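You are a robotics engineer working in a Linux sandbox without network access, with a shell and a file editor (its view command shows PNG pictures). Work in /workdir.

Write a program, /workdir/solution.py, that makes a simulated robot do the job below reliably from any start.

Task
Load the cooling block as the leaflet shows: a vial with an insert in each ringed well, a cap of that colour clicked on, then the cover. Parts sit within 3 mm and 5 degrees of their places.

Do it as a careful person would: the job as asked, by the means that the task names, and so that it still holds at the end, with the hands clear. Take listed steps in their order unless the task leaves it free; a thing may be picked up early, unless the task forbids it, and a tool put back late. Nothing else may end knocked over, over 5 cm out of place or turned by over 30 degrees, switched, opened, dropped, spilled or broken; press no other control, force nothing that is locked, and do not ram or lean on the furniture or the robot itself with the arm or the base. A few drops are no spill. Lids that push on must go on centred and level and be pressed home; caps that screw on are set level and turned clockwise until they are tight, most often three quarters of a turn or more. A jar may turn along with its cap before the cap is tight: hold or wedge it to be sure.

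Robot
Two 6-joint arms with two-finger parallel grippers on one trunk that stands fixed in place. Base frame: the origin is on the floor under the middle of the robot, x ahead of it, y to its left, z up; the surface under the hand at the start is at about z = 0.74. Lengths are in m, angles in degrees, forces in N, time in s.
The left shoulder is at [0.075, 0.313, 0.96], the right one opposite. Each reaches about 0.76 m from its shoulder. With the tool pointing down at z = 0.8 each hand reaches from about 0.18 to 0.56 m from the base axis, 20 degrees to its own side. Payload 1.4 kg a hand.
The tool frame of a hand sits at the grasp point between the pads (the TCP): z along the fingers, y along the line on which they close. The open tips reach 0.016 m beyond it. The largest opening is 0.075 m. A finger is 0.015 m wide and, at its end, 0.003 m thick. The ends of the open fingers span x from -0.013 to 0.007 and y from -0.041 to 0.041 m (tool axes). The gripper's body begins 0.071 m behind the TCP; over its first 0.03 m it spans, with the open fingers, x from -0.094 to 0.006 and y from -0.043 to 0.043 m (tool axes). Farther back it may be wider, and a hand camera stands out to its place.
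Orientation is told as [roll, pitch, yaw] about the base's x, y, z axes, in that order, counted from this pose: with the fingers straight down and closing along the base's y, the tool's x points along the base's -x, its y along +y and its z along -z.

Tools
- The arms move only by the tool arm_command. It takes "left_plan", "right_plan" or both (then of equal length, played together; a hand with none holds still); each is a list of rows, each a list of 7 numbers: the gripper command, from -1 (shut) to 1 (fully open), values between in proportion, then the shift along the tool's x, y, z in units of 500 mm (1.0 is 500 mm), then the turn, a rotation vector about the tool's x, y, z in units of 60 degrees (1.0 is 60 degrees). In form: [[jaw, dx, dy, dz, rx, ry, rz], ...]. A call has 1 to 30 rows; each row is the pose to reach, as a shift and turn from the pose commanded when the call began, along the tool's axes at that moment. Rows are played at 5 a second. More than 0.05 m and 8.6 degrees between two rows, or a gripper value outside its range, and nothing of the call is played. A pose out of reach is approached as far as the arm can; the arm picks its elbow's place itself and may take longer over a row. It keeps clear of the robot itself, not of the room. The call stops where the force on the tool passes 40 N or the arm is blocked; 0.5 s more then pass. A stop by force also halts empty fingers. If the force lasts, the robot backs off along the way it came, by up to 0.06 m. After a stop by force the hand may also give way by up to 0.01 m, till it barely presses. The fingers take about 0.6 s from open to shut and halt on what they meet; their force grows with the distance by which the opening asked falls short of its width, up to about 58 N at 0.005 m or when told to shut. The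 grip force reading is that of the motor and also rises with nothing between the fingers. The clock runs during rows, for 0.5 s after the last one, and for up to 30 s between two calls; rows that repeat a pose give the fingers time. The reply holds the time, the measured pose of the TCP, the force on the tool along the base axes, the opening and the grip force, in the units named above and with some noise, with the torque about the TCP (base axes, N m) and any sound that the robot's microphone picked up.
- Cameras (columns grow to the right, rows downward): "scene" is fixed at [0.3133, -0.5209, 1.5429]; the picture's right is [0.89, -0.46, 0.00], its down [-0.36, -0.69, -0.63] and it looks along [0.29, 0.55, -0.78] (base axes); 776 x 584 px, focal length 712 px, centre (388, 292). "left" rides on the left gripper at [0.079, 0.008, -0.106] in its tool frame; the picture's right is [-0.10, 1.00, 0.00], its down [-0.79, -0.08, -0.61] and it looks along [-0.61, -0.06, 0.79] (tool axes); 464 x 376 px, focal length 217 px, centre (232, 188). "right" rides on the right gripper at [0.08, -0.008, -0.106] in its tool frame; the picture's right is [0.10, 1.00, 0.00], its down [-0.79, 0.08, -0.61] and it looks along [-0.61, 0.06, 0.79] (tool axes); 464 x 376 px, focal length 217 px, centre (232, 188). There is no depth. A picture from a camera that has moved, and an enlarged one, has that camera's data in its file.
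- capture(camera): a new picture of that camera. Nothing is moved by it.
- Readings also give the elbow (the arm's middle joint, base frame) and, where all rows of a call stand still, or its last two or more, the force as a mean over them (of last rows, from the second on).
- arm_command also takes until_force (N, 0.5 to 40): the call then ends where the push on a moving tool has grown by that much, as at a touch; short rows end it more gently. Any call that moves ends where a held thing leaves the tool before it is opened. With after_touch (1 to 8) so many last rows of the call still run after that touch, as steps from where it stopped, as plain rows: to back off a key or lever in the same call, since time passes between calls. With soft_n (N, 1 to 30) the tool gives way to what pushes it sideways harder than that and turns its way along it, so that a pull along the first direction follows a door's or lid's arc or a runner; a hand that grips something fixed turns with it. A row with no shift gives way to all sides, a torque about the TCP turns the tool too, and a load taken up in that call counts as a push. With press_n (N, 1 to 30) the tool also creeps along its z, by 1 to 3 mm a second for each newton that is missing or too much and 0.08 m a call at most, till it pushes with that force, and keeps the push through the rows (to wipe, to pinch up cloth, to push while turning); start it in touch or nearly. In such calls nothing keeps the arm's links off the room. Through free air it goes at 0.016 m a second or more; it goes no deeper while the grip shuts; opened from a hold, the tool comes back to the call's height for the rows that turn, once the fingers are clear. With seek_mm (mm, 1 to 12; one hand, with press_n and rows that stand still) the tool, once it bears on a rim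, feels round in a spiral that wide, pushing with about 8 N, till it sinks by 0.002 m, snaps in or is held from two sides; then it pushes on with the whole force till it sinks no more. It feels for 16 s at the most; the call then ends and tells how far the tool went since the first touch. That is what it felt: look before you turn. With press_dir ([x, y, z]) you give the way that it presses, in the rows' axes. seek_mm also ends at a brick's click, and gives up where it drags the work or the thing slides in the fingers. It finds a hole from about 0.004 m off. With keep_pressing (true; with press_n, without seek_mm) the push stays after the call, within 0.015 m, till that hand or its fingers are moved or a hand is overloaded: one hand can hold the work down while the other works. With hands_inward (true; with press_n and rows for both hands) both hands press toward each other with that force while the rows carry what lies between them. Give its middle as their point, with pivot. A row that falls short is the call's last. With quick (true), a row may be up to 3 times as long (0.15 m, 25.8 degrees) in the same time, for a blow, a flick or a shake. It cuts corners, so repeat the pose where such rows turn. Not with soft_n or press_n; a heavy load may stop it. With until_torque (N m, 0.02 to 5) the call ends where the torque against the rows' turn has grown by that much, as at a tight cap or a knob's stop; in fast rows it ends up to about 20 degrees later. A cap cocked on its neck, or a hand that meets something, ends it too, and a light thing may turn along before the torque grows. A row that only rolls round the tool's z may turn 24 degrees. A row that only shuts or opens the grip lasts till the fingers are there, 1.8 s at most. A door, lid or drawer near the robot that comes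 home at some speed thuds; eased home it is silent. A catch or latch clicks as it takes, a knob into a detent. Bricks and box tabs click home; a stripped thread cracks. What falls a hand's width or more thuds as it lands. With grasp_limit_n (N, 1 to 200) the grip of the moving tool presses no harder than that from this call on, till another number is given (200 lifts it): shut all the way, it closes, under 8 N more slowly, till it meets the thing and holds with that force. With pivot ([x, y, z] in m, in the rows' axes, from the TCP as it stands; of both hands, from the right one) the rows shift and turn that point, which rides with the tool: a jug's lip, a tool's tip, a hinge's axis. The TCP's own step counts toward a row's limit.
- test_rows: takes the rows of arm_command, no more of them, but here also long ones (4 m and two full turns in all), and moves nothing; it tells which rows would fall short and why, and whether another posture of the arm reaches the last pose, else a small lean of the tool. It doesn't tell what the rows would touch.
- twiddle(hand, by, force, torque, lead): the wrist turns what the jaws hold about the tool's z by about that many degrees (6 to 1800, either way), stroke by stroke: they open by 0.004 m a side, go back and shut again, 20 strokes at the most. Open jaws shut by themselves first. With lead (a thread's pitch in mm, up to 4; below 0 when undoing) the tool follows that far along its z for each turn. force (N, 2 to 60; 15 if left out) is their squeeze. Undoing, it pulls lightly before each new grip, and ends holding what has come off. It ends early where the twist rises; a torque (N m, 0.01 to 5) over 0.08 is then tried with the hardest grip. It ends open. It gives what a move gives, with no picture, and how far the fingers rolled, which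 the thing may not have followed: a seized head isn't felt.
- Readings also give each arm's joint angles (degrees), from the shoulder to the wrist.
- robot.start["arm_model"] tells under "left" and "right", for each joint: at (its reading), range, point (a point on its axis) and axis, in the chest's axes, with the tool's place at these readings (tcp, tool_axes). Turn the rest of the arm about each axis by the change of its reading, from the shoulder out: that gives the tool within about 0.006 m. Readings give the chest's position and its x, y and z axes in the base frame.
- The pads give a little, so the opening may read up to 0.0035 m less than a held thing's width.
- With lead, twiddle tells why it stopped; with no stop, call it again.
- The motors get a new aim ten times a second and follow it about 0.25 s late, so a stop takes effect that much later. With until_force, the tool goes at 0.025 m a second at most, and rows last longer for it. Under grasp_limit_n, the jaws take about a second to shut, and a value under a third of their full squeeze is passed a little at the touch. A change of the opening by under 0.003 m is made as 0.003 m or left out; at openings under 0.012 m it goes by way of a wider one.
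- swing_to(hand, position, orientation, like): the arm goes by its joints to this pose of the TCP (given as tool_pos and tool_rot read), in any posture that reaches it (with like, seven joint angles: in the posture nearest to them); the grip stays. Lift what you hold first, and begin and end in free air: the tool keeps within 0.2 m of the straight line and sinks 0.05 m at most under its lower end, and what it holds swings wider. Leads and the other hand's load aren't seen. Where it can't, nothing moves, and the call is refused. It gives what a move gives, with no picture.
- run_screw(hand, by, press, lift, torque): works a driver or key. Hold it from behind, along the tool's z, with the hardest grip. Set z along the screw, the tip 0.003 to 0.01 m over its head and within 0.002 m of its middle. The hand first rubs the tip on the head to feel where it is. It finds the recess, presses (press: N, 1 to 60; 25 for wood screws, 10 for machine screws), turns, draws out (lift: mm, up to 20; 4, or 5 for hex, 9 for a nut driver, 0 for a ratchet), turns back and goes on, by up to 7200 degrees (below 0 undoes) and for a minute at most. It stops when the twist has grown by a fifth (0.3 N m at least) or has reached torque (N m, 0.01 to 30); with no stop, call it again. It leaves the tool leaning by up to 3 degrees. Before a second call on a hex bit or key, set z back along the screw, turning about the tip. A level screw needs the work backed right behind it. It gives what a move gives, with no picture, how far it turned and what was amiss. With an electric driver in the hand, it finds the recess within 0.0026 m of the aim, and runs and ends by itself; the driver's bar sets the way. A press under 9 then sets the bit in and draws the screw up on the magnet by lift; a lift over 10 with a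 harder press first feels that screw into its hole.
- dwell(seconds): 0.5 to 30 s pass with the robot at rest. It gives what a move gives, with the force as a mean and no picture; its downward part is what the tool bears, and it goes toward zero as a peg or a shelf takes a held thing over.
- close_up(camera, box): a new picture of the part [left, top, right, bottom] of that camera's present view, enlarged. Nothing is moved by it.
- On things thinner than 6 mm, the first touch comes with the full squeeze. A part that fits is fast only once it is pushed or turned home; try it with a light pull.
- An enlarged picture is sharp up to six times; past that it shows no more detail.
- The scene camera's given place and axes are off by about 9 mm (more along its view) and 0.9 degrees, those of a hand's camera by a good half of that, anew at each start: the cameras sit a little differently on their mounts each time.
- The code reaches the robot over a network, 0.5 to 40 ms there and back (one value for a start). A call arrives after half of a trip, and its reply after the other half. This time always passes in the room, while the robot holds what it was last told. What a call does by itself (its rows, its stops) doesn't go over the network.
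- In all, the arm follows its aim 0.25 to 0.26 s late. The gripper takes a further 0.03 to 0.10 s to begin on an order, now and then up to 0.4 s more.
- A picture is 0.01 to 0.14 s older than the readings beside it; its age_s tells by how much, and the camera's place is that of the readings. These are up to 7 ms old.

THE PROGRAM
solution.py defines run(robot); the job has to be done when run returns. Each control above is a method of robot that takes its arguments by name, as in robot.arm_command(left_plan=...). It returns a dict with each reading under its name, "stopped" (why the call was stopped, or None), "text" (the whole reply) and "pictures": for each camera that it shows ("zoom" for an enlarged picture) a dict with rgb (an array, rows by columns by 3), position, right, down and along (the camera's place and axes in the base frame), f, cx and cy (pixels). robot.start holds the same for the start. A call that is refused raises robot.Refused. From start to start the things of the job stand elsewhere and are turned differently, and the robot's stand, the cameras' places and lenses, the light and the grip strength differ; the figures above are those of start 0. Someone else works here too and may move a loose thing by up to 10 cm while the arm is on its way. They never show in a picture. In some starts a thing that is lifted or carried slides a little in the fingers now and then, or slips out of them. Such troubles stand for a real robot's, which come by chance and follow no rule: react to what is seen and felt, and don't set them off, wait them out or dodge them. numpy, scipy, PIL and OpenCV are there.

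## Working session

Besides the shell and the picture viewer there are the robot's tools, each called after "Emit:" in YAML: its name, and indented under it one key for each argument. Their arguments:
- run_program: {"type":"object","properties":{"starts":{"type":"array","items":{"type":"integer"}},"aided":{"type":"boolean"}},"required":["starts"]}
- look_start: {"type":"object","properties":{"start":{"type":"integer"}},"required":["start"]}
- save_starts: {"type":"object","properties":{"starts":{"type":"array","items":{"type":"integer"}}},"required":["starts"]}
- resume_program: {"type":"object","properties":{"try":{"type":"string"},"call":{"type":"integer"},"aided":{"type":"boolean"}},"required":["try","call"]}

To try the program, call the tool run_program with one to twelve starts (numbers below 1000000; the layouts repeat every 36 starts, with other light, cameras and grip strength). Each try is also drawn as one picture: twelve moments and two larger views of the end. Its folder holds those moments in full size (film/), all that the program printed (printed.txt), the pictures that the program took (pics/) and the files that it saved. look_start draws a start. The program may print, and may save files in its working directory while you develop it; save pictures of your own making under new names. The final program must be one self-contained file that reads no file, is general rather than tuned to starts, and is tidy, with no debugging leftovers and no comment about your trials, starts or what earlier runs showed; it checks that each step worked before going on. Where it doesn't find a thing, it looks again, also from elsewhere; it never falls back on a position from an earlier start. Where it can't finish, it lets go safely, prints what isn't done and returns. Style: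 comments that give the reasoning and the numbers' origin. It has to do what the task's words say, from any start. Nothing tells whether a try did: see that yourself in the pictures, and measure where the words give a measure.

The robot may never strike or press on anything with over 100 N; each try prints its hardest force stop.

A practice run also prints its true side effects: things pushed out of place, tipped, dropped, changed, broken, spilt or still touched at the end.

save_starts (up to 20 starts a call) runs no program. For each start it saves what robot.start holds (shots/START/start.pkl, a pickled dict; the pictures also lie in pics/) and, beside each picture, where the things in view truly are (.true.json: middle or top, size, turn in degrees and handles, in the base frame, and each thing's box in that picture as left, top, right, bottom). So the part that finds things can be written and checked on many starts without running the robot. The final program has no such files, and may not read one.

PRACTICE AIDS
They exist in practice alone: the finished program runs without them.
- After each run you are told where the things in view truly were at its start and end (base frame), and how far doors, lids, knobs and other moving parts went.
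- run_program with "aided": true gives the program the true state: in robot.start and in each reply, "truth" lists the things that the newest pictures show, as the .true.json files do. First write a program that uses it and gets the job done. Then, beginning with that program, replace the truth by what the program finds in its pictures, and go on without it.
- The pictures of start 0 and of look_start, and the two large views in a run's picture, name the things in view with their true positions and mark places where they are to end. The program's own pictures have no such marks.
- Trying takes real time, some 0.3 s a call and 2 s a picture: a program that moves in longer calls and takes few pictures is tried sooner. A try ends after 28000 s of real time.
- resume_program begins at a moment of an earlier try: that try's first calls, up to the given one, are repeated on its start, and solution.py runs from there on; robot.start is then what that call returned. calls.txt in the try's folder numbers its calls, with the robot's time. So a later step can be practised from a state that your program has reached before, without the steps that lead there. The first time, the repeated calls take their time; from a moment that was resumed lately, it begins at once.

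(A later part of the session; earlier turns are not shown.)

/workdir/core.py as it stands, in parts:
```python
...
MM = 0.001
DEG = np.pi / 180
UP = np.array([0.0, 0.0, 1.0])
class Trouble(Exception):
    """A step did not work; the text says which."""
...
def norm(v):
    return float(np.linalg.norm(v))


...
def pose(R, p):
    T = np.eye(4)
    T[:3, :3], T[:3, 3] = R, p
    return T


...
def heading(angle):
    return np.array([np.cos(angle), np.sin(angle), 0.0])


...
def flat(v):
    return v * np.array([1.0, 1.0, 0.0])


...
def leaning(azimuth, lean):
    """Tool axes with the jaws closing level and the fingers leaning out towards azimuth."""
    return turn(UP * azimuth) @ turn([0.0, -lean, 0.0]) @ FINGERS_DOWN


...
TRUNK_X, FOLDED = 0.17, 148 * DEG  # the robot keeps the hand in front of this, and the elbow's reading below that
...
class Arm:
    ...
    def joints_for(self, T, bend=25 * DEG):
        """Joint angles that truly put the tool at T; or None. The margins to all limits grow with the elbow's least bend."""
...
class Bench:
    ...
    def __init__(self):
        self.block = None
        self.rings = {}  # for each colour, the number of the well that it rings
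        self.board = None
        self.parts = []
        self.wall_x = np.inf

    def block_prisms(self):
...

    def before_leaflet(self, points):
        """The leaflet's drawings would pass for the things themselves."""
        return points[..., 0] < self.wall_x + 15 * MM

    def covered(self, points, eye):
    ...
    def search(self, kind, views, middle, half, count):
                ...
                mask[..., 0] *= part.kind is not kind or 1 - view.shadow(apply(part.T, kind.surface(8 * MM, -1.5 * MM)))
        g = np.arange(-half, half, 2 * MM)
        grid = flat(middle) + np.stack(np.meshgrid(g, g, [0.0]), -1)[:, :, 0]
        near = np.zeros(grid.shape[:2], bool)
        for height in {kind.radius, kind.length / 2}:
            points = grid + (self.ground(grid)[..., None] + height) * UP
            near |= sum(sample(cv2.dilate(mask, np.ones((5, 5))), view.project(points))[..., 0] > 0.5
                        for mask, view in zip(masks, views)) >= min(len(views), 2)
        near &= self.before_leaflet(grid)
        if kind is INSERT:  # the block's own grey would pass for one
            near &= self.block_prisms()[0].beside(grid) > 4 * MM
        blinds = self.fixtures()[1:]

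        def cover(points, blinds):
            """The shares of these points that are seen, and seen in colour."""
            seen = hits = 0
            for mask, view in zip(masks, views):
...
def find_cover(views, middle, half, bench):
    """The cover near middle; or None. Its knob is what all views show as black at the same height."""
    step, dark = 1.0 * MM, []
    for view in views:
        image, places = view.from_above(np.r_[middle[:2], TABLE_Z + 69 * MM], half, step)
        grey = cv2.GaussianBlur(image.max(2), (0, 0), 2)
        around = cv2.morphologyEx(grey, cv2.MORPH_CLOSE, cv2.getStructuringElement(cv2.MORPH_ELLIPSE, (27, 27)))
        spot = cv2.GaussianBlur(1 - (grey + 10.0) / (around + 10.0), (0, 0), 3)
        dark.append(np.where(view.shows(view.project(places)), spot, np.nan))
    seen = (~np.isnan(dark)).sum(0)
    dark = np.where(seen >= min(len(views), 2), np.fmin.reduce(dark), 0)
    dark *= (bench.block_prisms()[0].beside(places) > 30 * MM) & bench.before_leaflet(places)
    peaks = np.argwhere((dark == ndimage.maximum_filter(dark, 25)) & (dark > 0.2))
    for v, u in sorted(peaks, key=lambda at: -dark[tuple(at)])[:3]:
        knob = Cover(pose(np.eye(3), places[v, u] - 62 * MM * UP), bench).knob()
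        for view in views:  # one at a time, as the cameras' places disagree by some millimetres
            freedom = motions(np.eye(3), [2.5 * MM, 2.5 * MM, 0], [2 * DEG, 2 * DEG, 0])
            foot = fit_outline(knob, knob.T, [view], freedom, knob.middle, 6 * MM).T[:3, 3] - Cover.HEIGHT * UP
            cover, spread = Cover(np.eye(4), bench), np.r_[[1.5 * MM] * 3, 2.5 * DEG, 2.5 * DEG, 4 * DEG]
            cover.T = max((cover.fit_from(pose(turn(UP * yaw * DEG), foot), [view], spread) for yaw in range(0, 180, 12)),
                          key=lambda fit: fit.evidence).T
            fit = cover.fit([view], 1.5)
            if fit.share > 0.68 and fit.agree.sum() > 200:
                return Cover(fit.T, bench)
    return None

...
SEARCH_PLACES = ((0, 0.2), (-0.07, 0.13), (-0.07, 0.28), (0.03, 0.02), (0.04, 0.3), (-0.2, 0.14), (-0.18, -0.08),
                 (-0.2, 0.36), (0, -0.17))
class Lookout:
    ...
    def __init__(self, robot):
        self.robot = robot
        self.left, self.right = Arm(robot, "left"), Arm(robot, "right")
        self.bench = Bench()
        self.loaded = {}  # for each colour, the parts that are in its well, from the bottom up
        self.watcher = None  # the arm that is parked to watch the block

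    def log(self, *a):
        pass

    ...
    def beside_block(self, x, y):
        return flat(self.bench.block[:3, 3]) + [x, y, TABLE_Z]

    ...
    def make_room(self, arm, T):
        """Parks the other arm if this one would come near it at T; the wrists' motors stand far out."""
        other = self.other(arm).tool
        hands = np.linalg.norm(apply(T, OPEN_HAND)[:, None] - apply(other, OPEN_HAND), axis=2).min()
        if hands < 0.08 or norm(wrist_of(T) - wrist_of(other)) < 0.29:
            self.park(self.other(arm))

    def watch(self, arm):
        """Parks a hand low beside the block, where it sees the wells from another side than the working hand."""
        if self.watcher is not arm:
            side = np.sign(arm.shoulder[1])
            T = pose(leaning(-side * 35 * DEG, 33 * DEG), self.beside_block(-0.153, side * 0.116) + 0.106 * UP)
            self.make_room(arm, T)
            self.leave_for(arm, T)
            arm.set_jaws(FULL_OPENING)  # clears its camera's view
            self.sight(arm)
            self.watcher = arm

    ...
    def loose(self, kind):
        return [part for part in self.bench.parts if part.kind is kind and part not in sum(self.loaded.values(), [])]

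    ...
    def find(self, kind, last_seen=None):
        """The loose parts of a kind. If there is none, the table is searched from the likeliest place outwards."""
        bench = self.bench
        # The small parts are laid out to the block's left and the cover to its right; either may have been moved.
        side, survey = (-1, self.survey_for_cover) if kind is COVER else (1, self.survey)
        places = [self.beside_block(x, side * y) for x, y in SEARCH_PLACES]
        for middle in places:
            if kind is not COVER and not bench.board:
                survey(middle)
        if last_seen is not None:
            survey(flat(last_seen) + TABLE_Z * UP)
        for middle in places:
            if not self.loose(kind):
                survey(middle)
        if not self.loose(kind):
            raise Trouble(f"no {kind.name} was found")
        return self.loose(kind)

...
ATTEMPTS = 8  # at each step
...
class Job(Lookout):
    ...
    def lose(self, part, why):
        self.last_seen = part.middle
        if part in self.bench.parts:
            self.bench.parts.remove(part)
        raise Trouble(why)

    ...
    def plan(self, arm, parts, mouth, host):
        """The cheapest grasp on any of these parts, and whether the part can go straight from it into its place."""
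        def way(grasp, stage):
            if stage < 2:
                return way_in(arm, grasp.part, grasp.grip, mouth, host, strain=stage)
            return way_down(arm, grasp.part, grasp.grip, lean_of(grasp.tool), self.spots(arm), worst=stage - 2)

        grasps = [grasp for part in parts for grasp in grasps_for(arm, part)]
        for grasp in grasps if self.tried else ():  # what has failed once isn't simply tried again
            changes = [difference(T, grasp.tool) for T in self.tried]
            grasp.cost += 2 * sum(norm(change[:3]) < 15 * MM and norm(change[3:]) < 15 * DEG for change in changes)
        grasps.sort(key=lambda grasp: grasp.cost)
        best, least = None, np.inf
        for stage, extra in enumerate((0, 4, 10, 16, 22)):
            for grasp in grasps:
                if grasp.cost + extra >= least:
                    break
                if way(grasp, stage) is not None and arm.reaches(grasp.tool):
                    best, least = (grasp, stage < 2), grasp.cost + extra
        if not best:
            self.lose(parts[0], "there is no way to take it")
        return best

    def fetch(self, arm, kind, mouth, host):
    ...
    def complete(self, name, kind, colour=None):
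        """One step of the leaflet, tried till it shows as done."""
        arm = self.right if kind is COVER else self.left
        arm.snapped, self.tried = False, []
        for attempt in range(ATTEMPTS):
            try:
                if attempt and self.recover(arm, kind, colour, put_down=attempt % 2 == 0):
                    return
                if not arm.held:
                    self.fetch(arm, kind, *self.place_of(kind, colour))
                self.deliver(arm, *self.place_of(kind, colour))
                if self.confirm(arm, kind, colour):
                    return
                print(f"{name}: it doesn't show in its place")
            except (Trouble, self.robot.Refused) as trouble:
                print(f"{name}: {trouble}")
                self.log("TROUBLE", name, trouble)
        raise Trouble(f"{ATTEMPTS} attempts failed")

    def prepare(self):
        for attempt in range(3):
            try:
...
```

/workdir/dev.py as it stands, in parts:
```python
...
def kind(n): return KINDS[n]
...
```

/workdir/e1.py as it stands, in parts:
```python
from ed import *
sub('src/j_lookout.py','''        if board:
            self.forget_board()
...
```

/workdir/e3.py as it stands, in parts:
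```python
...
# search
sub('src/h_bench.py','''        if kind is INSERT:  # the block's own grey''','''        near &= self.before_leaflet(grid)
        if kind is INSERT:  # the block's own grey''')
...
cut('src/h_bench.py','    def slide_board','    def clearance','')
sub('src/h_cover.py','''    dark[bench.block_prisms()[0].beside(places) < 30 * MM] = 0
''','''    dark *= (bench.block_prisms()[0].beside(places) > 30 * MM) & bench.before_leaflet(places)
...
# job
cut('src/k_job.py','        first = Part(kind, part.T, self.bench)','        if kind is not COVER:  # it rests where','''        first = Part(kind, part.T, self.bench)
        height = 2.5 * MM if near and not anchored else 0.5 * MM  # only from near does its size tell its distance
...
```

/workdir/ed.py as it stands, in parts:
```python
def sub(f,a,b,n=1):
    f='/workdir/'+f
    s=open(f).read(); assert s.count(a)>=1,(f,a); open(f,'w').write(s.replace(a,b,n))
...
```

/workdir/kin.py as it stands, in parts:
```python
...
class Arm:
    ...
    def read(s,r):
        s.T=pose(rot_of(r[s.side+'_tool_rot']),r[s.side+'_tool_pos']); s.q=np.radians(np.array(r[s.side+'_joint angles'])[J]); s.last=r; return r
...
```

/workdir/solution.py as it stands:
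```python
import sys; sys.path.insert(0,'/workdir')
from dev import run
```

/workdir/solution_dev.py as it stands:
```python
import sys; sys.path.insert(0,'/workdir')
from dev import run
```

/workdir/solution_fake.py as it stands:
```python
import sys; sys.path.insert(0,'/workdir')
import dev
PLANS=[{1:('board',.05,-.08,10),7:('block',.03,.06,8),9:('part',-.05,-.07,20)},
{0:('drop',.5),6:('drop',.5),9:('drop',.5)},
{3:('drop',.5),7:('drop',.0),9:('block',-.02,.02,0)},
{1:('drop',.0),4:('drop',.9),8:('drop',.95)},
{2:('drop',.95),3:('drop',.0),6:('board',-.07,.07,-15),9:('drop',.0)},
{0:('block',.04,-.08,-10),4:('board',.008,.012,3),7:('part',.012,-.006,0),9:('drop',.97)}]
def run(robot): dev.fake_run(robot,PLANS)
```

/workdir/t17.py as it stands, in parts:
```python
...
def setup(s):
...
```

```bash
cd /workdir && python - <<'E'
from ed import *
f='src/h_bench.py'
sub(f,'''    def before_leaflet(self, points):
        """The leaflet's drawings would pass for the things themselves."""
        return points[..., 0] < self.wall_x + 15 * MM
''','''    def worth_searching(self, points):
        """Not beyond the hands' reach, and not on the leaflet, whose drawings would pass for the things themselves."""
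        worth = (points[..., 0] > TRUNK_X + 60 * MM) & (points[..., 0] < self.wall_x + 15 * MM)
        for place in self.hopeless:
            worth &= np.linalg.norm(flat(points - place), axis=-1) > 20 * MM
        return worth
''')
sub(f,'self.before_leaflet(grid)','self.worth_searching(grid)')
sub(f,'''        self.wall_x = np.inf
''','''        self.wall_x = np.inf  # the leaflet's foot
        self.hopeless = []  # where something showed that can't be taken, and may be no part at all
''')
sub('src/h_cover.py','bench.before_leaflet(places)','bench.worth_searching(places)')
f='src/k_job.py'
sub(f,'''        if not best:
            self.lose(parts[0], "there is no way to take it")
''','''        if not best:
            self.bench.hopeless += [parts[0].middle] if parts[0].doubted else []
            self.lose(parts[0], "there is no way to take it")
''') if 0 else None
sub(f,'''        if not best:
            self.lose(parts[0], "there is no way to take it")
''','''        if not best:
            self.bench.hopeless.append(parts[0].middle)
            self.lose(parts[0], "there is no way to take it")
''')
f='src/j_lookout.py'
sub(f,'''        places = [self.beside_block(x, side * y) for x, y in SEARCH_PLACES]
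''','''        aside = 0.03 * heading(2.4 * self.vain_searches) * (self.vain_searches > 0)  # a repeated search looks from elsewhere
        places = [self.beside_block(x, side * y) + aside for x, y in SEARCH_PLACES]
''')
sub(f,'''        if not self.loose(kind):
            raise Trouble(f"no {kind.name} was found")
''','''        if not self.loose(kind):
            self.vain_searches += 1
            bench.hopeless = []  # they get another chance, as nothing else is left
            raise Trouble(f"no {kind.name} was found")
''')
sub(f,'''        self.watcher = None  # the arm that is parked to watch the block
''','''        self.watcher = None  # the arm that is parked to watch the block
        self.vain_searches = 0
''')
sub(f,'''            T = pose(leaning(-side * 35 * DEG, 33 * DEG), self.beside_block(-0.153, side * 0.116) + 0.106 * UP)
            self.make_room(arm, T)
''','''            for azimuth in -side * np.array([35, 50, 65, 80]) * DEG:  # farther round if the block stands near the trunk
                T = pose(leaning(azimuth, 33 * DEG), self.beside_block(0, 0) - 0.192 * heading(azimuth - side * 2 * DEG) + 0.106 * UP)
                if arm.joints_for(T, bend=15 * DEG) is not None:
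                    break
            self.make_room(arm, T)
''')
f='src/k_job.py'
sub(f,'''                self.log("TROUBLE", name, trouble)
        raise Trouble(f"{ATTEMPTS} attempts failed")
''','''                self.log("TROUBLE", name, trouble)
            if self.vain_searches == 3:
                break
        raise Trouble(f"{attempt + 1} attempts failed")
''')
sub(f,'''        arm.snapped, self.tried = False, []
''','''        arm.snapped, self.tried, self.vain_searches = False, [], 0
''')
E
./build.sh; cat > t42.py <<'E'
import t17
from core import *
job=t17.setup(0)
for arm in (job.right,job.left):
  for bx in (.39,.44,.49,.54,.6):
    row=[]
    for by in (-.2,-.11,0,.09,.19):
        job.bench.block[:2,3]=bx,by; side=np.sign(arm.shoulder[1]); r=None
        for az in -side*np.array([35,50,65,80])*DEG:
            T=pose(leaning(az,33*DEG),job.beside_block(0,0)-.192*heading(az-side*2*DEG)+.106*UP)
            if arm.joints_for(T,bend=15*DEG) is not None: r=round(az/DEG); break
        row.append(r)
    print(arm.side,bx,row,(T[:3,3]-job.beside_block(0,0)).round(3))
E
python t42.py
```

```text
right 0.39 [65, 65, 65, 65, 65] [-0.07 -0.18  0.11]
right 0.44 [50, 50, 50, 50, 50] [-0.12 -0.15  0.11]
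right 0.49 [35, 35, 35, 35, 35] [-0.15 -0.12  0.11]
right 0.54 [35, 35, 35, 35, 35] [-0.15 -0.12  0.11]
right 0.6 [35, 35, 35, 35, 35] [-0.15 -0.12  0.11]
left 0.39 [-65, -65, -65, -65, -65] [-0.07  0.18  0.11]
left 0.44 [-50, -50, -50, -50, -50] [-0.12  0.15  0.11]
left 0.49 [-35, -35, -35, -35, -35] [-0.15  0.12  0.11]
left 0.54 [-35, -35, -35, -35, -35] [-0.15  0.12  0.11]
left 0.6 [-35, -35, -35, -35, -35] [-0.15  0.12  0.11]
```

```bash
cd /workdir && cat > final.py <<'E'
"""core.py without its logging -> final form"""
import ast,sys
src=open('/workdir/core.py').read(); tree=ast.parse(src); lines=src.split('\n'); drop=set()
def is_log(s): return isinstance(s,ast.Expr) and isinstance(s.value,ast.Call) and isinstance(s.value.func,ast.Attribute) and s.value.func.attr=='log' and getattr(s.value.func.value,'id','')=='self'
for n in ast.walk(tree):
    if is_log(n): drop|=set(range(n.lineno,n.end_lineno+1))
    if isinstance(n,ast.FunctionDef) and n.name=='log': drop|=set(range(n.lineno,n.end_lineno+2))
    if isinstance(n,ast.If):
        if all(map(is_log,n.body)): assert not n.orelse; drop|=set(range(n.lineno,n.end_lineno+1))
        if n.orelse and all(map(is_log,n.orelse)): drop.add(n.orelse[0].lineno-1)
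out='\n'.join(l for i,l in enumerate(lines,1) if i not in drop)
ast.parse(out); open(sys.argv[1] if len(sys.argv)>1 else '/workdir/solution.py','w').write(out)
print(out.count('\n'),'lines; longest',max(map(len,out.split('\n'))),'; log left:',out.count('.log('))
E
python final.py; python -c "import solution"
```

```text
2173 lines; longest 134 ; log left: 0
```

Emit:
run_program:
  starts: [245,246]

```text
start 245: the program ran to its end; ended at 530 s after 419 calls; force stops 0; side effects: none; picture: runs/031_start245/film.png
truly, at the start (base frame, m): amber vial middle [0.569, 0.318, 0.77], turned -91.0 degrees; vial insert middle [0.525, 0.319, 0.768], turned -91.0 degrees; amber vial middle [0.568, 0.273, 0.77], turned -91.0 degrees; vial insert middle [0.524, 0.274, 0.768], turned -91.0 degrees; amber vial middle [0.568, 0.228, 0.77], turned -91.0 degrees; vial insert middle [0.524, 0.229, 0.768], turned -91.0 degrees; clear block cover middle [0.546, -0.075, 0.78], turned 13.0 degrees; red snap cap middle [0.484, 0.229, 0.752], turned -91.0 degrees; yellow snap cap middle [0.485, 0.319, 0.752], turned -91.0 degrees; green snap cap middle [0.482, 0.287, 0.752], turned 108.0 degrees; vial board middle [0.532, 0.274, 0.752], turned -91.0 degrees; vial cooling block middle [0.54, 0.09, 0.753], turned -90.0 degrees; cover board middle [0.547, -0.129, 0.744], turned -85.0 degrees
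truly, at the end (base frame, m): amber vial middle [0.51, 0.14, 0.77], turned -131.0 degrees; vial insert middle [0.55, 0.1, 0.771], turned -116.0 degrees; amber vial middle [0.51, 0.06, 0.77], turned -111.0 degrees; vial insert middle [0.51, 0.139, 0.771], turned -99.0 degrees; amber vial middle [0.55, 0.1, 0.77], turned -106.0 degrees; vial insert middle [0.51, 0.06, 0.771], turned -101.0 degrees; clear block cover middle [0.541, 0.091, 0.783], turned 90.0 degrees; red snap cap middle [0.51, 0.14, 0.79], turned -93.0 degrees; yellow snap cap middle [0.55, 0.1, 0.79], turned -121.0 degrees; green snap cap middle [0.51, 0.06, 0.79], turned 82.0 degrees; vial board middle [0.532, 0.274, 0.752], turned -91.0 degrees; cover board middle [0.547, -0.129, 0.744], turned -85.0 degrees; vial cooling block middle [0.54, 0.09, 0.753], turned -90.0 degrees; yellow duster middle [0.658, 0.496, 0.757], its own corners [[0.551, 0.566, 0.741], [0.555, 0.463, 0.741], [0.747, 0.487, 0.741], [0.698, 0.605, 0.741]], 33% lying open
The block is loaded and covered.

start 246: the program ran to its end; ended at 489 s after 375 calls; force stops 0; side effects: none; picture: runs/031_start246/film.png
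truly, at the start (base frame, m): amber vial middle [0.577, 0.333, 0.77], turned -81.0 degrees; vial insert middle [0.534, 0.326, 0.768], turned -81.0 degrees; amber vial middle [0.585, 0.289, 0.77], turned -81.0 degrees; vial insert middle [0.541, 0.282, 0.768], turned -81.0 degrees; amber vial middle [0.592, 0.244, 0.77], turned -81.0 degrees; vial insert middle [0.548, 0.237, 0.768], turned -81.0 degrees; clear block cover middle [0.574, -0.154, 0.783], turned -20.0 degrees; red snap cap middle [0.509, 0.231, 0.752], turned -81.0 degrees; yellow snap cap middle [0.494, 0.319, 0.752], turned -81.0 degrees; green snap cap middle [0.502, 0.275, 0.752], turned -81.0 degrees; vial board middle [0.549, 0.283, 0.752], turned -81.0 degrees; vial cooling block middle [0.54, 0.09, 0.753], turned -90.0 degrees; cover board middle [0.556, -0.107, 0.744], turned -75.0 degrees
truly, at the end (base frame, m): amber vial middle [0.51, 0.14, 0.77], turned -99.0 degrees; vial insert middle [0.511, 0.14, 0.771], turned -92.0 degrees; amber vial middle [0.51, 0.06, 0.77], turned -106.0 degrees; vial insert middle [0.51, 0.06, 0.771], turned -98.0 degrees; amber vial middle [0.55, 0.099, 0.77], turned -90.0 degrees; vial insert middle [0.55, 0.099, 0.771], turned -75.0 degrees; clear block cover middle [0.54, 0.089, 0.783], turned 90.0 degrees; red snap cap middle [0.51, 0.14, 0.79], turned -85.0 degrees; yellow snap cap middle [0.55, 0.099, 0.79], turned -101.0 degrees; green snap cap middle [0.51, 0.06, 0.79], turned -99.0 degrees; vial board middle [0.549, 0.283, 0.752], turned -81.0 degrees; cover board middle [0.556, -0.107, 0.744], turned -75.0 degrees; vial cooling block middle [0.54, 0.09, 0.753], turned -90.0 degrees; yellow duster middle [0.658, 0.496, 0.757], its own corners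 [[0.551, 0.566, 0.741], [0.555, 0.463, 0.741], [0.747, 0.487, 0.741], [0.698, 0.605, 0.741]], 33% lying open; vial set leaflet middle [0.771, 0.162, 0.873], turned -88.0 degrees
The block is loaded and covered.
```

```bash
cd /workdir && cp solution.py solution_safe1.py && cp solution_dev.py solution.py
```

```text
(no output)
```

Emit:
run_program:
  starts: [223,230,231,232,233,234,236,237,238,239,240,241]

```text
start 223: the program ran to its end; ended at 557 s after 415 calls; force stops 0; side effects: none; picture: runs/032_start223/film.png
truly, at the start (base frame, m): amber vial middle [0.576, 0.188, 0.77], turned -96.0 degrees; vial insert middle [0.532, 0.193, 0.768], turned -96.0 degrees; amber vial middle [0.571, 0.144, 0.77], turned -96.0 degrees; vial insert middle [0.528, 0.148, 0.768], turned -96.0 degrees; amber vial middle [0.567, 0.099, 0.77], turned -96.0 degrees; vial insert middle [0.523, 0.103, 0.768], turned -96.0 degrees; clear block cover middle [0.487, -0.236, 0.783], turned 173.0 degrees; red snap cap middle [0.483, 0.107, 0.752], turned -96.0 degrees; yellow snap cap middle [0.492, 0.197, 0.752], turned -96.0 degrees; green snap cap middle [0.488, 0.152, 0.752], turned -96.0 degrees; vial cooling block middle [0.54, -0.06, 0.753], turned -90.0 degrees; cover board middle [0.533, -0.247, 0.744], turned -104.0 degrees; vial board middle [0.536, 0.147, 0.752], turned -96.0 degrees
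truly, at the end (base frame, m): amber vial middle [0.51, -0.091, 0.77], turned -120.0 degrees; vial insert middle [0.511, -0.09, 0.771], turned -118.0 degrees; amber vial middle [0.51, -0.01, 0.77], turned -106.0 degrees; vial insert middle [0.51, -0.01, 0.771], turned -108.0 degrees; amber vial middle [0.55, -0.05, 0.77], turned -106.0 degrees; vial insert middle [0.55, -0.05, 0.771], turned -121.0 degrees; clear block cover middle [0.54, -0.06, 0.783], turned -90.0 degrees; red snap cap middle [0.51, -0.01, 0.79], turned -102.0 degrees; yellow snap cap middle [0.55, -0.05, 0.79], turned -107.0 degrees; green snap cap middle [0.51, -0.091, 0.79], turned -111.0 degrees; cover board middle [0.533, -0.247, 0.744], turned -104.0 degrees; vial board middle [0.536, 0.147, 0.752], turned -96.0 degrees; yellow duster middle [0.658, 0.346, 0.757], its own corners [[0.551, 0.416, 0.741], [0.555, 0.313, 0.741], [0.747, 0.337, 0.741], [0.698, 0.455, 0.741]], 33% lying open; vial cooling block middle [0.54, -0.06, 0.753], turned -90.0 degrees
the green cap: the left arm was stopped: stopped in row 4 (left hand): the arm was blocked; the commanded pose is now the measured one
done 411 398

start 230: the program ran to its end; ended at 547 s after 425 calls; force stops 0; side effects: none; picture: runs/032_start230/film.png
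truly, at the start (base frame, m): amber vial middle [0.541, 0.195, 0.77], turned -96.0 degrees; vial insert middle [0.497, 0.199, 0.768], turned -96.0 degrees; amber vial middle [0.536, 0.15, 0.77], turned -96.0 degrees; vial insert middle [0.492, 0.154, 0.768], turned -96.0 degrees; amber vial middle [0.532, 0.105, 0.77], turned -96.0 degrees; vial insert middle [0.488, 0.11, 0.768], turned -96.0 degrees; clear block cover middle [0.456, -0.318, 0.783], turned 34.0 degrees; red snap cap middle [0.456, 0.095, 0.752], turned -49.0 degrees; yellow snap cap middle [0.457, 0.203, 0.752], turned -96.0 degrees; green snap cap middle [0.465, 0.159, 0.752], turned 50.0 degrees; vial board middle [0.5, 0.154, 0.752], turned -96.0 degrees; vial cooling block middle [0.49, -0.06, 0.753], turned -90.0 degrees; yellow duster middle [0.608, 0.346, 0.757], its own corners [[0.501, 0.416, 0.741], [0.505, 0.313, 0.741], [0.697, 0.337, 0.741], [0.648, 0.455, 0.741]], 33% lying open; cover board middle [0.49, -0.267, 0.744], turned -95.0 degrees
truly, at the end (base frame, m): amber vial middle [0.46, -0.01, 0.77], turned -122.0 degrees; vial insert middle [0.46, -0.09, 0.771], turned -117.0 degrees; amber vial middle [0.46, -0.09, 0.77], turned -121.0 degrees; vial insert middle [0.46, -0.01, 0.771], turned -110.0 degrees; amber vial middle [0.5, -0.051, 0.77], turned -107.0 degrees; vial insert middle [0.5, -0.051, 0.771], turned -106.0 degrees; clear block cover middle [0.489, -0.061, 0.783], turned 90.0 degrees; red snap cap middle [0.46, -0.01, 0.79], turned -66.0 degrees; yellow snap cap middle [0.5, -0.051, 0.79], turned -114.0 degrees; green snap cap middle [0.46, -0.09, 0.79], turned 20.0 degrees; cover board middle [0.49, -0.267, 0.744], turned -95.0 degrees; vial board middle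 [0.501, 0.153, 0.752], turned -96.0 degrees; yellow duster middle [0.608, 0.346, 0.757], its own corners [[0.501, 0.416, 0.741], [0.505, 0.313, 0.741], [0.697, 0.337, 0.741], [0.648, 0.455, 0.741]], 33% lying open; vial cooling block middle [0.49, -0.06, 0.753], turned -90.0 degrees
done 421 397

start 231: the program ran to its end; ended at 517 s after 396 calls; force stops 0; side effects: none; picture: runs/032_start231/film.png
truly, at the start (base frame, m): amber vial middle [0.542, 0.183, 0.77], turned -92.0 degrees; vial insert middle [0.499, 0.185, 0.768], turned -92.0 degrees; amber vial middle [0.541, 0.138, 0.77], turned -92.0 degrees; vial insert middle [0.497, 0.14, 0.768], turned -92.0 degrees; amber vial middle [0.539, 0.093, 0.77], turned -92.0 degrees; vial insert middle [0.495, 0.095, 0.768], turned -92.0 degrees; clear block cover middle [0.49, -0.362, 0.781], turned 97.0 degrees; red snap cap middle [0.455, 0.096, 0.752], turned -92.0 degrees; yellow snap cap middle [0.459, 0.186, 0.752], turned -92.0 degrees; green snap cap middle [0.457, 0.141, 0.752], turned -92.0 degrees; vial cooling block middle [0.49, -0.06, 0.753], turned -90.0 degrees; cover board middle [0.484, -0.28, 0.744], turned -114.0 degrees; vial board middle [0.505, 0.139, 0.752], turned -92.0 degrees; yellow duster middle [0.608, 0.346, 0.757], its own corners [[0.501, 0.416, 0.741], [0.505, 0.313, 0.741], [0.697, 0.337, 0.741], [0.648, 0.455, 0.741]], 33% lying open
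truly, at the end (base frame, m): amber vial middle [0.46, -0.011, 0.77], turned -108.0 degrees; amber vial middle [0.46, -0.09, 0.77], turned -112.0 degrees; vial insert middle [0.46, -0.011, 0.771], turned -99.0 degrees; amber vial middle [0.5, -0.05, 0.77], turned -105.0 degrees; vial insert middle [0.501, -0.05, 0.771], turned -105.0 degrees; clear block cover middle [0.491, -0.06, 0.783], turned 90.0 degrees; red snap cap middle [0.46, -0.011, 0.79], turned -98.0 degrees; yellow snap cap middle [0.5, -0.05, 0.79], turned -108.0 degrees; green snap cap middle [0.46, -0.09, 0.79], turned -101.0 degrees; cover board middle [0.484, -0.28, 0.744], turned -114.0 degrees; vial board middle [0.505, 0.139, 0.752], turned -92.0 degrees; yellow duster middle [0.608, 0.346, 0.757], its own corners [[0.501, 0.416, 0.741], [0.505, 0.313, 0.741], [0.697, 0.337, 0.741], [0.648, 0.455, 0.741]], 33% lying open; vial cooling block middle [0.49, -0.06, 0.753], turned -90.0 degrees
done 392 385

start 232: the program ran to its end; ended at 517 s after 403 calls; force stops 0; side effects: none; picture: runs/032_start232/film.png
truly, at the start (base frame, m): amber vial middle [0.574, 0.161, 0.77], turned -97.0 degrees; vial insert middle [0.531, 0.166, 0.768], turned -97.0 degrees; amber vial middle [0.569, 0.116, 0.77], turned -97.0 degrees; vial insert middle [0.525, 0.121, 0.768], turned -97.0 degrees; amber vial middle [0.564, 0.071, 0.77], turned -97.0 degrees; vial insert middle [0.52, 0.076, 0.768], turned -97.0 degrees; clear block cover middle [0.522, -0.257, 0.783], turned -33.0 degrees; red snap cap middle [0.48, 0.081, 0.752], turned -97.0 degrees; yellow snap cap middle [0.505, 0.169, 0.752], turned 174.0 degrees; green snap cap middle [0.485, 0.126, 0.752], turned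 -97.0 degrees; vial board middle [0.533, 0.12, 0.752], turned -97.0 degrees; vial cooling block middle [0.54, -0.06, 0.753], turned -90.0 degrees; cover board middle [0.489, -0.266, 0.744], turned -71.0 degrees
truly, at the end (base frame, m): amber vial middle [0.51, -0.01, 0.77], turned -108.0 degrees; vial insert middle [0.51, -0.01, 0.771], turned -100.0 degrees; amber vial middle [0.51, -0.09, 0.77], turned -113.0 degrees; vial insert middle [0.51, -0.09, 0.771], turned -126.0 degrees; amber vial middle [0.55, -0.05, 0.77], turned -101.0 degrees; vial insert middle [0.55, -0.05, 0.771], turned -104.0 degrees; clear block cover middle [0.541, -0.06, 0.783], turned -90.0 degrees; red snap cap middle [0.51, -0.01, 0.79], turned -103.0 degrees; yellow snap cap middle [0.55, -0.05, 0.79], turned 163.0 degrees; green snap cap middle [0.51, -0.09, 0.79], turned -112.0 degrees; cover board middle [0.489, -0.266, 0.744], turned -71.0 degrees; vial board middle [0.533, 0.12, 0.752], turned -97.0 degrees; yellow duster middle [0.658, 0.346, 0.757], its own corners [[0.551, 0.416, 0.741], [0.555, 0.313, 0.741], [0.747, 0.337, 0.741], [0.698, 0.455, 0.741]], 33% lying open; vial cooling block middle [0.54, -0.06, 0.753], turned -90.0 degrees
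the yellow cap: the left arm was stopped: stopped in row 4 (left hand): the arm was blocked; the commanded pose is now the measured one
done 399 377

start 233: the program ran to its end; ended at 502 s after 364 calls; force stops 0; side effects: none; picture: runs/032_start233/film.png
truly, at the start (base frame, m): amber vial middle [0.545, 0.277, 0.77], turned -96.0 degrees; vial insert middle [0.502, 0.282, 0.768], turned -96.0 degrees; amber vial middle [0.541, 0.232, 0.77], turned -96.0 degrees; vial insert middle [0.497, 0.237, 0.768], turned -96.0 degrees; amber vial middle [0.561, 0.2, 0.77], turned 76.0 degrees; vial insert middle [0.492, 0.192, 0.768], turned -96.0 degrees; clear block cover middle [0.49, -0.208, 0.783], turned -76.0 degrees; red snap cap middle [0.452, 0.197, 0.752], turned -96.0 degrees; yellow snap cap middle [0.462, 0.286, 0.752], turned -96.0 degrees; green snap cap middle [0.457, 0.241, 0.752], turned -96.0 degrees; vial board middle [0.505, 0.236, 0.752], turned -96.0 degrees; vial cooling block middle [0.49, 0.04, 0.753], turned -90.0 degrees; cover board middle [0.465, -0.154, 0.744], turned -113.0 degrees; yellow duster middle [0.608, 0.446, 0.757], its own corners [[0.501, 0.516, 0.741], [0.504, 0.414, 0.741], [0.697, 0.437, 0.741], [0.648, 0.555, 0.741]], 33% lying open
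truly, at the end (base frame, m): amber vial middle [0.46, 0.01, 0.77], turned -126.0 degrees; vial insert middle [0.46, 0.01, 0.771], turned -126.0 degrees; amber vial middle [0.5, 0.05, 0.77], turned -111.0 degrees; vial insert middle [0.46, 0.09, 0.771], turned -112.0 degrees; amber vial middle [0.46, 0.09, 0.77], turned 64.0 degrees; vial insert middle [0.5, 0.05, 0.771], turned -109.0 degrees; clear block cover middle [0.49, 0.04, 0.783], turned -90.0 degrees; red snap cap middle [0.46, 0.09, 0.79], turned -103.0 degrees; yellow snap cap middle [0.5, 0.05, 0.79], turned -123.0 degrees; green snap cap middle [0.46, 0.01, 0.79], turned -119.0 degrees; vial board middle [0.505, 0.236, 0.752], turned -96.0 degrees; cover board middle [0.465, -0.154, 0.744], turned -113.0 degrees; yellow duster middle [0.608, 0.446, 0.757], its own corners [[0.501, 0.516, 0.741], [0.504, 0.414, 0.741], [0.697, 0.437, 0.741], [0.648, 0.555, 0.741]], 33% lying open; vial cooling block middle [0.49, 0.04, 0.753], turned -90.0 degrees; vial set leaflet middle [0.731, -0.077, 0.873], turned -87.0 degrees
done 360 349

start 234: the program ran to its end; ended at 511 s after 391 calls; force stops 0; side effects: none; picture: runs/032_start234/film.png
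truly, at the start (base frame, m): amber vial middle [0.573, 0.182, 0.77], turned -90.0 degrees; vial insert middle [0.529, 0.182, 0.768], turned -90.0 degrees; amber vial middle [0.573, 0.137, 0.77], turned -90.0 degrees; vial insert middle [0.529, 0.137, 0.768], turned -90.0 degrees; amber vial middle [0.573, 0.092, 0.77], turned -90.0 degrees; vial insert middle [0.529, 0.092, 0.768], turned -90.0 degrees; clear block cover middle [0.516, -0.246, 0.783], turned -170.0 degrees; red snap cap middle [0.484, 0.07, 0.752], turned 65.0 degrees; yellow snap cap middle [0.489, 0.182, 0.752], turned -90.0 degrees; green snap cap middle [0.491, 0.145, 0.752], turned 86.0 degrees; vial cooling block middle [0.54, -0.06, 0.753], turned -90.0 degrees; cover board middle [0.553, -0.233, 0.744], turned -90.0 degrees; vial board middle [0.537, 0.137, 0.752], turned -90.0 degrees
truly, at the end (base frame, m): amber vial middle [0.51, -0.01, 0.77], turned -107.0 degrees; amber vial middle [0.51, -0.09, 0.77], turned -106.0 degrees; amber vial middle [0.55, -0.05, 0.77], turned -107.0 degrees; vial insert middle [0.549, -0.05, 0.771], turned -99.0 degrees; clear block cover middle [0.539, -0.061, 0.783], turned -90.0 degrees; red snap cap middle [0.51, -0.01, 0.79], turned 67.0 degrees; yellow snap cap middle [0.55, -0.05, 0.79], turned -106.0 degrees; green snap cap middle [0.51, -0.09, 0.79], turned 85.0 degrees; cover board middle [0.553, -0.233, 0.744], turned -90.0 degrees; vial board middle [0.537, 0.138, 0.752], turned -90.0 degrees; yellow duster middle [0.658, 0.346, 0.757], its own corners [[0.551, 0.416, 0.741], [0.554, 0.314, 0.741], [0.747, 0.337, 0.741], [0.698, 0.455, 0.741]], 33% lying open; vial cooling block middle [0.54, -0.06, 0.753], turned -90.0 degrees
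the yellow cap: the left arm was stopped: stopped in row 4 (left hand): the arm was blocked; the commanded pose is now the measured one
the green cap: the left arm was stopped: stopped in row 4 (left hand): the arm was blocked; the commanded pose is now the measured one
done 387 363

start 236: the program ran to its end; ended at 570 s after 434 calls; force stops 0; side effects: none; picture: runs/032_start236/film.png
truly, at the start (base frame, m): amber vial middle [0.576, 0.172, 0.77], turned -92.0 degrees; vial insert middle [0.532, 0.173, 0.768], turned -92.0 degrees; amber vial middle [0.575, 0.127, 0.77], turned -92.0 degrees; vial insert middle [0.531, 0.128, 0.768], turned -92.0 degrees; amber vial middle [0.574, 0.082, 0.77], turned -92.0 degrees; vial insert middle [0.53, 0.083, 0.768], turned -92.0 degrees; clear block cover middle [0.491, -0.248, 0.783], turned -103.0 degrees; red snap cap middle [0.49, 0.084, 0.752], turned -92.0 degrees; yellow snap cap middle [0.492, 0.174, 0.752], turned -92.0 degrees; green snap cap middle [0.491, 0.129, 0.752], turned -92.0 degrees; vial board middle [0.539, 0.128, 0.752], turned -92.0 degrees; cover board middle [0.497, -0.261, 0.744], turned -76.0 degrees; vial cooling block middle [0.54, -0.06, 0.753], turned -90.0 degrees; yellow duster middle [0.658, 0.346, 0.757], its own corners [[0.551, 0.416, 0.741], [0.555, 0.313, 0.741], [0.747, 0.337, 0.741], [0.698, 0.455, 0.741]], 33% lying open
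truly, at the end (base frame, m): amber vial middle [0.511, -0.011, 0.77], turned -99.0 degrees; vial insert middle [0.511, -0.091, 0.771], turned -110.0 degrees; amber vial middle [0.511, -0.091, 0.77], turned -102.0 degrees; amber vial middle [0.55, -0.051, 0.77], turned -100.0 degrees; clear block cover middle [0.54, -0.061, 0.783], turned -90.0 degrees; red snap cap middle [0.511, -0.011, 0.79], turned -104.0 degrees; yellow snap cap middle [0.55, -0.051, 0.79], turned -105.0 degrees; green snap cap middle [0.511, -0.091, 0.79], turned -109.0 degrees; cover board middle [0.497, -0.261, 0.744], turned -76.0 degrees; vial board middle [0.538, 0.128, 0.752], turned -92.0 degrees; yellow duster middle [0.658, 0.346, 0.757], its own corners [[0.551, 0.416, 0.741], [0.555, 0.313, 0.741], [0.747, 0.337, 0.741], [0.698, 0.455, 0.741]], 33% lying open; vial cooling block middle [0.54, -0.06, 0.753], turned -90.0 degrees
the yellow cap: the left arm was stopped: stopped in row 4 (left hand): the arm was blocked; the commanded pose is now the measured one
the green cap: the left arm was stopped: stopped in row 4 (left hand): the arm was blocked; the commanded pose is now the measured one
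done 430 417

start 237: the program ran to its end; ended at 487 s after 365 calls; force stops 0; side effects: none; picture: runs/032_start237/film.png
truly, at the start (base frame, m): amber vial middle [0.541, 0.271, 0.77], turned -86.0 degrees; vial insert middle [0.497, 0.268, 0.768], turned -86.0 degrees; amber vial middle [0.544, 0.226, 0.77], turned -86.0 degrees; vial insert middle [0.5, 0.223, 0.768], turned -86.0 degrees; amber vial middle [0.548, 0.182, 0.77], turned -86.0 degrees; vial insert middle [0.504, 0.178, 0.768], turned -86.0 degrees; clear block cover middle [0.512, -0.204, 0.783], turned 142.0 degrees; red snap cap middle [0.464, 0.175, 0.752], turned -86.0 degrees; yellow snap cap middle [0.451, 0.272, 0.752], turned -76.0 degrees; green snap cap middle [0.453, 0.229, 0.752], turned -92.0 degrees; vial cooling block middle [0.49, 0.04, 0.753], turned -90.0 degrees; cover board middle [0.482, -0.177, 0.744], turned -75.0 degrees; vial board middle [0.508, 0.224, 0.752], turned -86.0 degrees
truly, at the end (base frame, m): amber vial middle [0.46, 0.09, 0.77], turned -103.0 degrees; amber vial middle [0.5, 0.05, 0.77], turned -101.0 degrees; vial insert middle [0.461, 0.09, 0.771], turned -97.0 degrees; amber vial middle [0.46, 0.01, 0.77], turned -106.0 degrees; vial insert middle [0.46, 0.01, 0.771], turned -102.0 degrees; clear block cover middle [0.491, 0.041, 0.783], turned 90.0 degrees; red snap cap middle [0.46, 0.09, 0.79], turned -92.0 degrees; yellow snap cap middle [0.5, 0.05, 0.79], turned -96.0 degrees; green snap cap middle [0.46, 0.01, 0.79], turned -109.0 degrees; vial board middle [0.509, 0.224, 0.752], turned -85.0 degrees; cover board middle [0.482, -0.177, 0.744], turned -75.0 degrees; yellow duster middle [0.608, 0.446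, 0.757], its own corners [[0.501, 0.516, 0.741], [0.505, 0.413, 0.741], [0.697, 0.437, 0.741], [0.648, 0.555, 0.741]], 33% lying open; vial cooling block middle [0.49, 0.04, 0.753], turned -90.0 degrees
done 361 349

start 238: the program ran to its end; ended at 526 s after 400 calls; force stops 0; side effects: none; picture: runs/032_start238/film.png
truly, at the start (base frame, m): amber vial middle [0.532, 0.235, 0.77], turned -98.0 degrees; vial insert middle [0.488, 0.241, 0.768], turned -98.0 degrees; amber vial middle [0.526, 0.19, 0.77], turned -98.0 degrees; vial insert middle [0.482, 0.196, 0.768], turned -98.0 degrees; amber vial middle [0.52, 0.146, 0.77], turned -98.0 degrees; vial insert middle [0.476, 0.152, 0.768], turned -98.0 degrees; clear block cover middle [0.458, -0.244, 0.782], turned -103.0 degrees; red snap cap middle [0.437, 0.157, 0.752], turned -98.0 degrees; yellow snap cap middle [0.44, 0.232, 0.752], turned -24.0 degrees; green snap cap middle [0.443, 0.202, 0.752], turned -98.0 degrees; vial board middle [0.49, 0.195, 0.752], turned -98.0 degrees; vial cooling block middle [0.49, -0.01, 0.753], turned -90.0 degrees; cover board middle [0.498, -0.193, 0.744], turned -77.0 degrees; yellow duster middle [0.608, 0.396, 0.757], its own corners [[0.501, 0.466, 0.741], [0.505, 0.363, 0.741], [0.697, 0.387, 0.741], [0.648, 0.505, 0.741]], 33% lying open
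truly, at the end (base frame, m): amber vial middle [0.46, 0.04, 0.77], turned -119.0 degrees; vial insert middle [0.46, -0.04, 0.771], turned -126.0 degrees; amber vial middle [0.46, -0.04, 0.77], turned -121.0 degrees; vial insert middle [0.46, 0.039, 0.771], turned -102.0 degrees; amber vial middle [0.5, 0.0, 0.77], turned -108.0 degrees; vial insert middle [0.501, 0.0, 0.771], turned -99.0 degrees; clear block cover middle [0.489, -0.011, 0.783], turned -90.0 degrees; red snap cap middle [0.46, 0.04, 0.79], turned -105.0 degrees; yellow snap cap middle [0.5, 0.0, 0.79], turned -44.0 degrees; green snap cap middle [0.46, -0.04, 0.79], turned -130.0 degrees; vial board middle [0.49, 0.195, 0.752], turned -97.0 degrees; cover board middle [0.498, -0.193, 0.744], turned -77.0 degrees; yellow duster middle [0.608, 0.396, 0.757], its own corners [[0.501, 0.466, 0.741], [0.505, 0.363, 0.741], [0.697, 0.387, 0.741], [0.648, 0.505, 0.741]], 33% lying open; vial cooling block middle [0.49, -0.01, 0.753], turned -90.0 degrees; vial set leaflet middle [0.706, 0.08, 0.873], turned -96.0 degrees
the green cap: it isn't where it was
done 396 369

start 239: the program ran to its end; ended at 492 s after 374 calls; force stops 0; side effects: none; picture: runs/032_start239/film.png
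truly, at the start (base frame, m): amber vial middle [0.527, 0.233, 0.77], turned -90.0 degrees; vial insert middle [0.483, 0.233, 0.768], turned -90.0 degrees; amber vial middle [0.527, 0.188, 0.77], turned -90.0 degrees; vial insert middle [0.483, 0.188, 0.768], turned -90.0 degrees; amber vial middle [0.432, 0.252, 0.77], turned -175.0 degrees; vial insert middle [0.483, 0.143, 0.768], turned -90.0 degrees; clear block cover middle [0.435, -0.265, 0.782], turned -114.0 degrees; red snap cap middle [0.45, 0.127, 0.752], turned -64.0 degrees; yellow snap cap middle [0.432, 0.22, 0.752], turned -70.0 degrees; green snap cap middle [0.443, 0.188, 0.752], turned -90.0 degrees; vial board middle [0.491, 0.188, 0.752], turned -90.0 degrees; vial cooling block middle [0.49, -0.01, 0.753], turned -90.0 degrees; cover board middle [0.469, -0.21, 0.744], turned -86.0 degrees; yellow duster middle [0.608, 0.396, 0.757], its own corners [[0.501, 0.466, 0.741], [0.505, 0.363, 0.741], [0.697, 0.387, 0.741], [0.648, 0.505, 0.741]], 33% lying open
truly, at the end (base frame, m): amber vial middle [0.46, -0.04, 0.77], turned -118.0 degrees; vial insert middle [0.46, -0.04, 0.771], turned -121.0 degrees; amber vial middle [0.5, 0.0, 0.77], turned -106.0 degrees; vial insert middle [0.46, 0.039, 0.771], turned -103.0 degrees; amber vial middle [0.461, 0.04, 0.77], turned 164.0 degrees; vial insert middle [0.5, 0.0, 0.771], turned -101.0 degrees; clear block cover middle [0.49, -0.01, 0.783], turned -90.0 degrees; red snap cap middle [0.461, 0.04, 0.79], turned -71.0 degrees; yellow snap cap middle [0.5, 0.0, 0.79], turned -72.0 degrees; green snap cap middle [0.46, -0.04, 0.79], turned -110.0 degrees; cover board middle [0.469, -0.21, 0.744], turned -86.0 degrees; vial board middle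 [0.491, 0.188, 0.752], turned -90.0 degrees; yellow duster middle [0.608, 0.396, 0.757], its own corners [[0.501, 0.466, 0.741], [0.505, 0.363, 0.741], [0.697, 0.387, 0.741], [0.648, 0.505, 0.741]], 33% lying open; vial cooling block middle [0.49, -0.01, 0.753], turned -90.0 degrees
done 370 350

start 240: the program ran to its end; ended at 530 s after 407 calls; force stops 0; side effects: none; picture: runs/032_start240/film.png
truly, at the start (base frame, m): amber vial middle [0.571, 0.268, 0.77], turned -92.0 degrees; vial insert middle [0.527, 0.27, 0.768], turned -92.0 degrees; amber vial middle [0.589, 0.211, 0.77], turned 87.0 degrees; vial insert middle [0.525, 0.225, 0.768], turned -92.0 degrees; amber vial middle [0.567, 0.178, 0.77], turned -92.0 degrees; vial insert middle [0.523, 0.18, 0.768], turned -92.0 degrees; clear block cover middle [0.57, -0.134, 0.783], turned -170.0 degrees; red snap cap middle [0.483, 0.182, 0.752], turned -92.0 degrees; yellow snap cap middle [0.487, 0.272, 0.752], turned -92.0 degrees; green snap cap middle [0.485, 0.227, 0.752], turned -92.0 degrees; vial board middle [0.533, 0.225, 0.752], turned -92.0 degrees; vial cooling block middle [0.54, 0.04, 0.753], turned -90.0 degrees; cover board middle [0.531, -0.174, 0.744], turned -99.0 degrees; yellow duster middle [0.658, 0.446, 0.757], its own corners [[0.551, 0.516, 0.741], [0.554, 0.414, 0.741], [0.747, 0.437, 0.741], [0.698, 0.555, 0.741]], 33% lying open
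truly, at the end (base frame, m): amber vial middle [0.51, 0.09, 0.77], turned -81.0 degrees; vial insert middle [0.51, 0.01, 0.771], turned -116.0 degrees; amber vial middle [0.51, 0.01, 0.77], turned 83.0 degrees; vial insert middle [0.51, 0.09, 0.771], turned -117.0 degrees; amber vial middle [0.55, 0.05, 0.77], turned -99.0 degrees; vial insert middle [0.55, 0.051, 0.771], turned -93.0 degrees; clear block cover middle [0.541, 0.04, 0.783], turned -90.0 degrees; red snap cap middle [0.51, 0.09, 0.79], turned -95.0 degrees; yellow snap cap middle [0.55, 0.05, 0.79], turned -123.0 degrees; green snap cap middle [0.51, 0.01, 0.79], turned -108.0 degrees; vial board middle [0.533, 0.226, 0.752], turned -92.0 degrees; cover board middle [0.531, -0.174, 0.744], turned -99.0 degrees; yellow duster middle [0.658, 0.446, 0.757], its own corners [[0.551, 0.516, 0.741], [0.554, 0.414, 0.741], [0.747, 0.437, 0.741], [0.698, 0.555, 0.741]], 33% lying open; vial cooling block middle [0.54, 0.04, 0.753], turned -90.0 degrees
done 403 380

start 241: the program ran to its end; ended at 492 s after 365 calls; force stops 0; side effects: none; picture: runs/032_start241/film.png
truly, at the start (base frame, m): amber vial middle [0.534, 0.223, 0.77], turned -92.0 degrees; vial insert middle [0.49, 0.225, 0.768], turned -92.0 degrees; amber vial middle [0.532, 0.178, 0.77], turned -92.0 degrees; vial insert middle [0.488, 0.18, 0.768], turned -92.0 degrees; amber vial middle [0.53, 0.133, 0.77], turned -92.0 degrees; vial insert middle [0.486, 0.135, 0.768], turned -92.0 degrees; clear block cover middle [0.513, -0.257, 0.782], turned -12.0 degrees; red snap cap middle [0.446, 0.137, 0.752], turned -92.0 degrees; yellow snap cap middle [0.45, 0.227, 0.752], turned -92.0 degrees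; green snap cap middle [0.448, 0.182, 0.752], turned -92.0 degrees; vial board middle [0.496, 0.18, 0.752], turned -92.0 degrees; vial cooling block middle [0.49, -0.01, 0.753], turned -90.0 degrees; cover board middle [0.498, -0.207, 0.744], turned -95.0 degrees; yellow duster middle [0.608, 0.396, 0.757], its own corners [[0.501, 0.466, 0.741], [0.505, 0.363, 0.741], [0.697, 0.387, 0.741], [0.648, 0.505, 0.741]], 33% lying open; vial set leaflet middle [0.729, -0.02, 0.873], turned -93.0 degrees
truly, at the end (base frame, m): amber vial middle [0.46, 0.039, 0.77], turned -111.0 degrees; vial insert middle [0.5, 0.0, 0.771], turned -111.0 degrees; amber vial middle [0.5, 0.0, 0.77], turned -108.0 degrees; vial insert middle [0.46, 0.039, 0.771], turned -130.0 degrees; amber vial middle [0.46, -0.041, 0.77], turned -108.0 degrees; vial insert middle [0.46, -0.041, 0.771], turned -106.0 degrees; clear block cover middle [0.491, -0.011, 0.783], turned 90.0 degrees; red snap cap middle [0.46, 0.039, 0.79], turned -102.0 degrees; yellow snap cap middle [0.5, 0.0, 0.79], turned -108.0 degrees; green snap cap middle [0.46, -0.041, 0.79], turned -111.0 degrees; cover board middle [0.498, -0.207, 0.744], turned -95.0 degrees; vial board middle [0.497, 0.179, 0.752], turned -93.0 degrees; yellow duster middle [0.608, 0.396, 0.757], its own corners [[0.501, 0.466, 0.741], [0.505, 0.363, 0.741], [0.697, 0.387, 0.741], [0.648, 0.505, 0.741]], 33% lying open; vial cooling block middle [0.49, -0.01, 0.753], turned -90.0 degrees
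done 361 356
```

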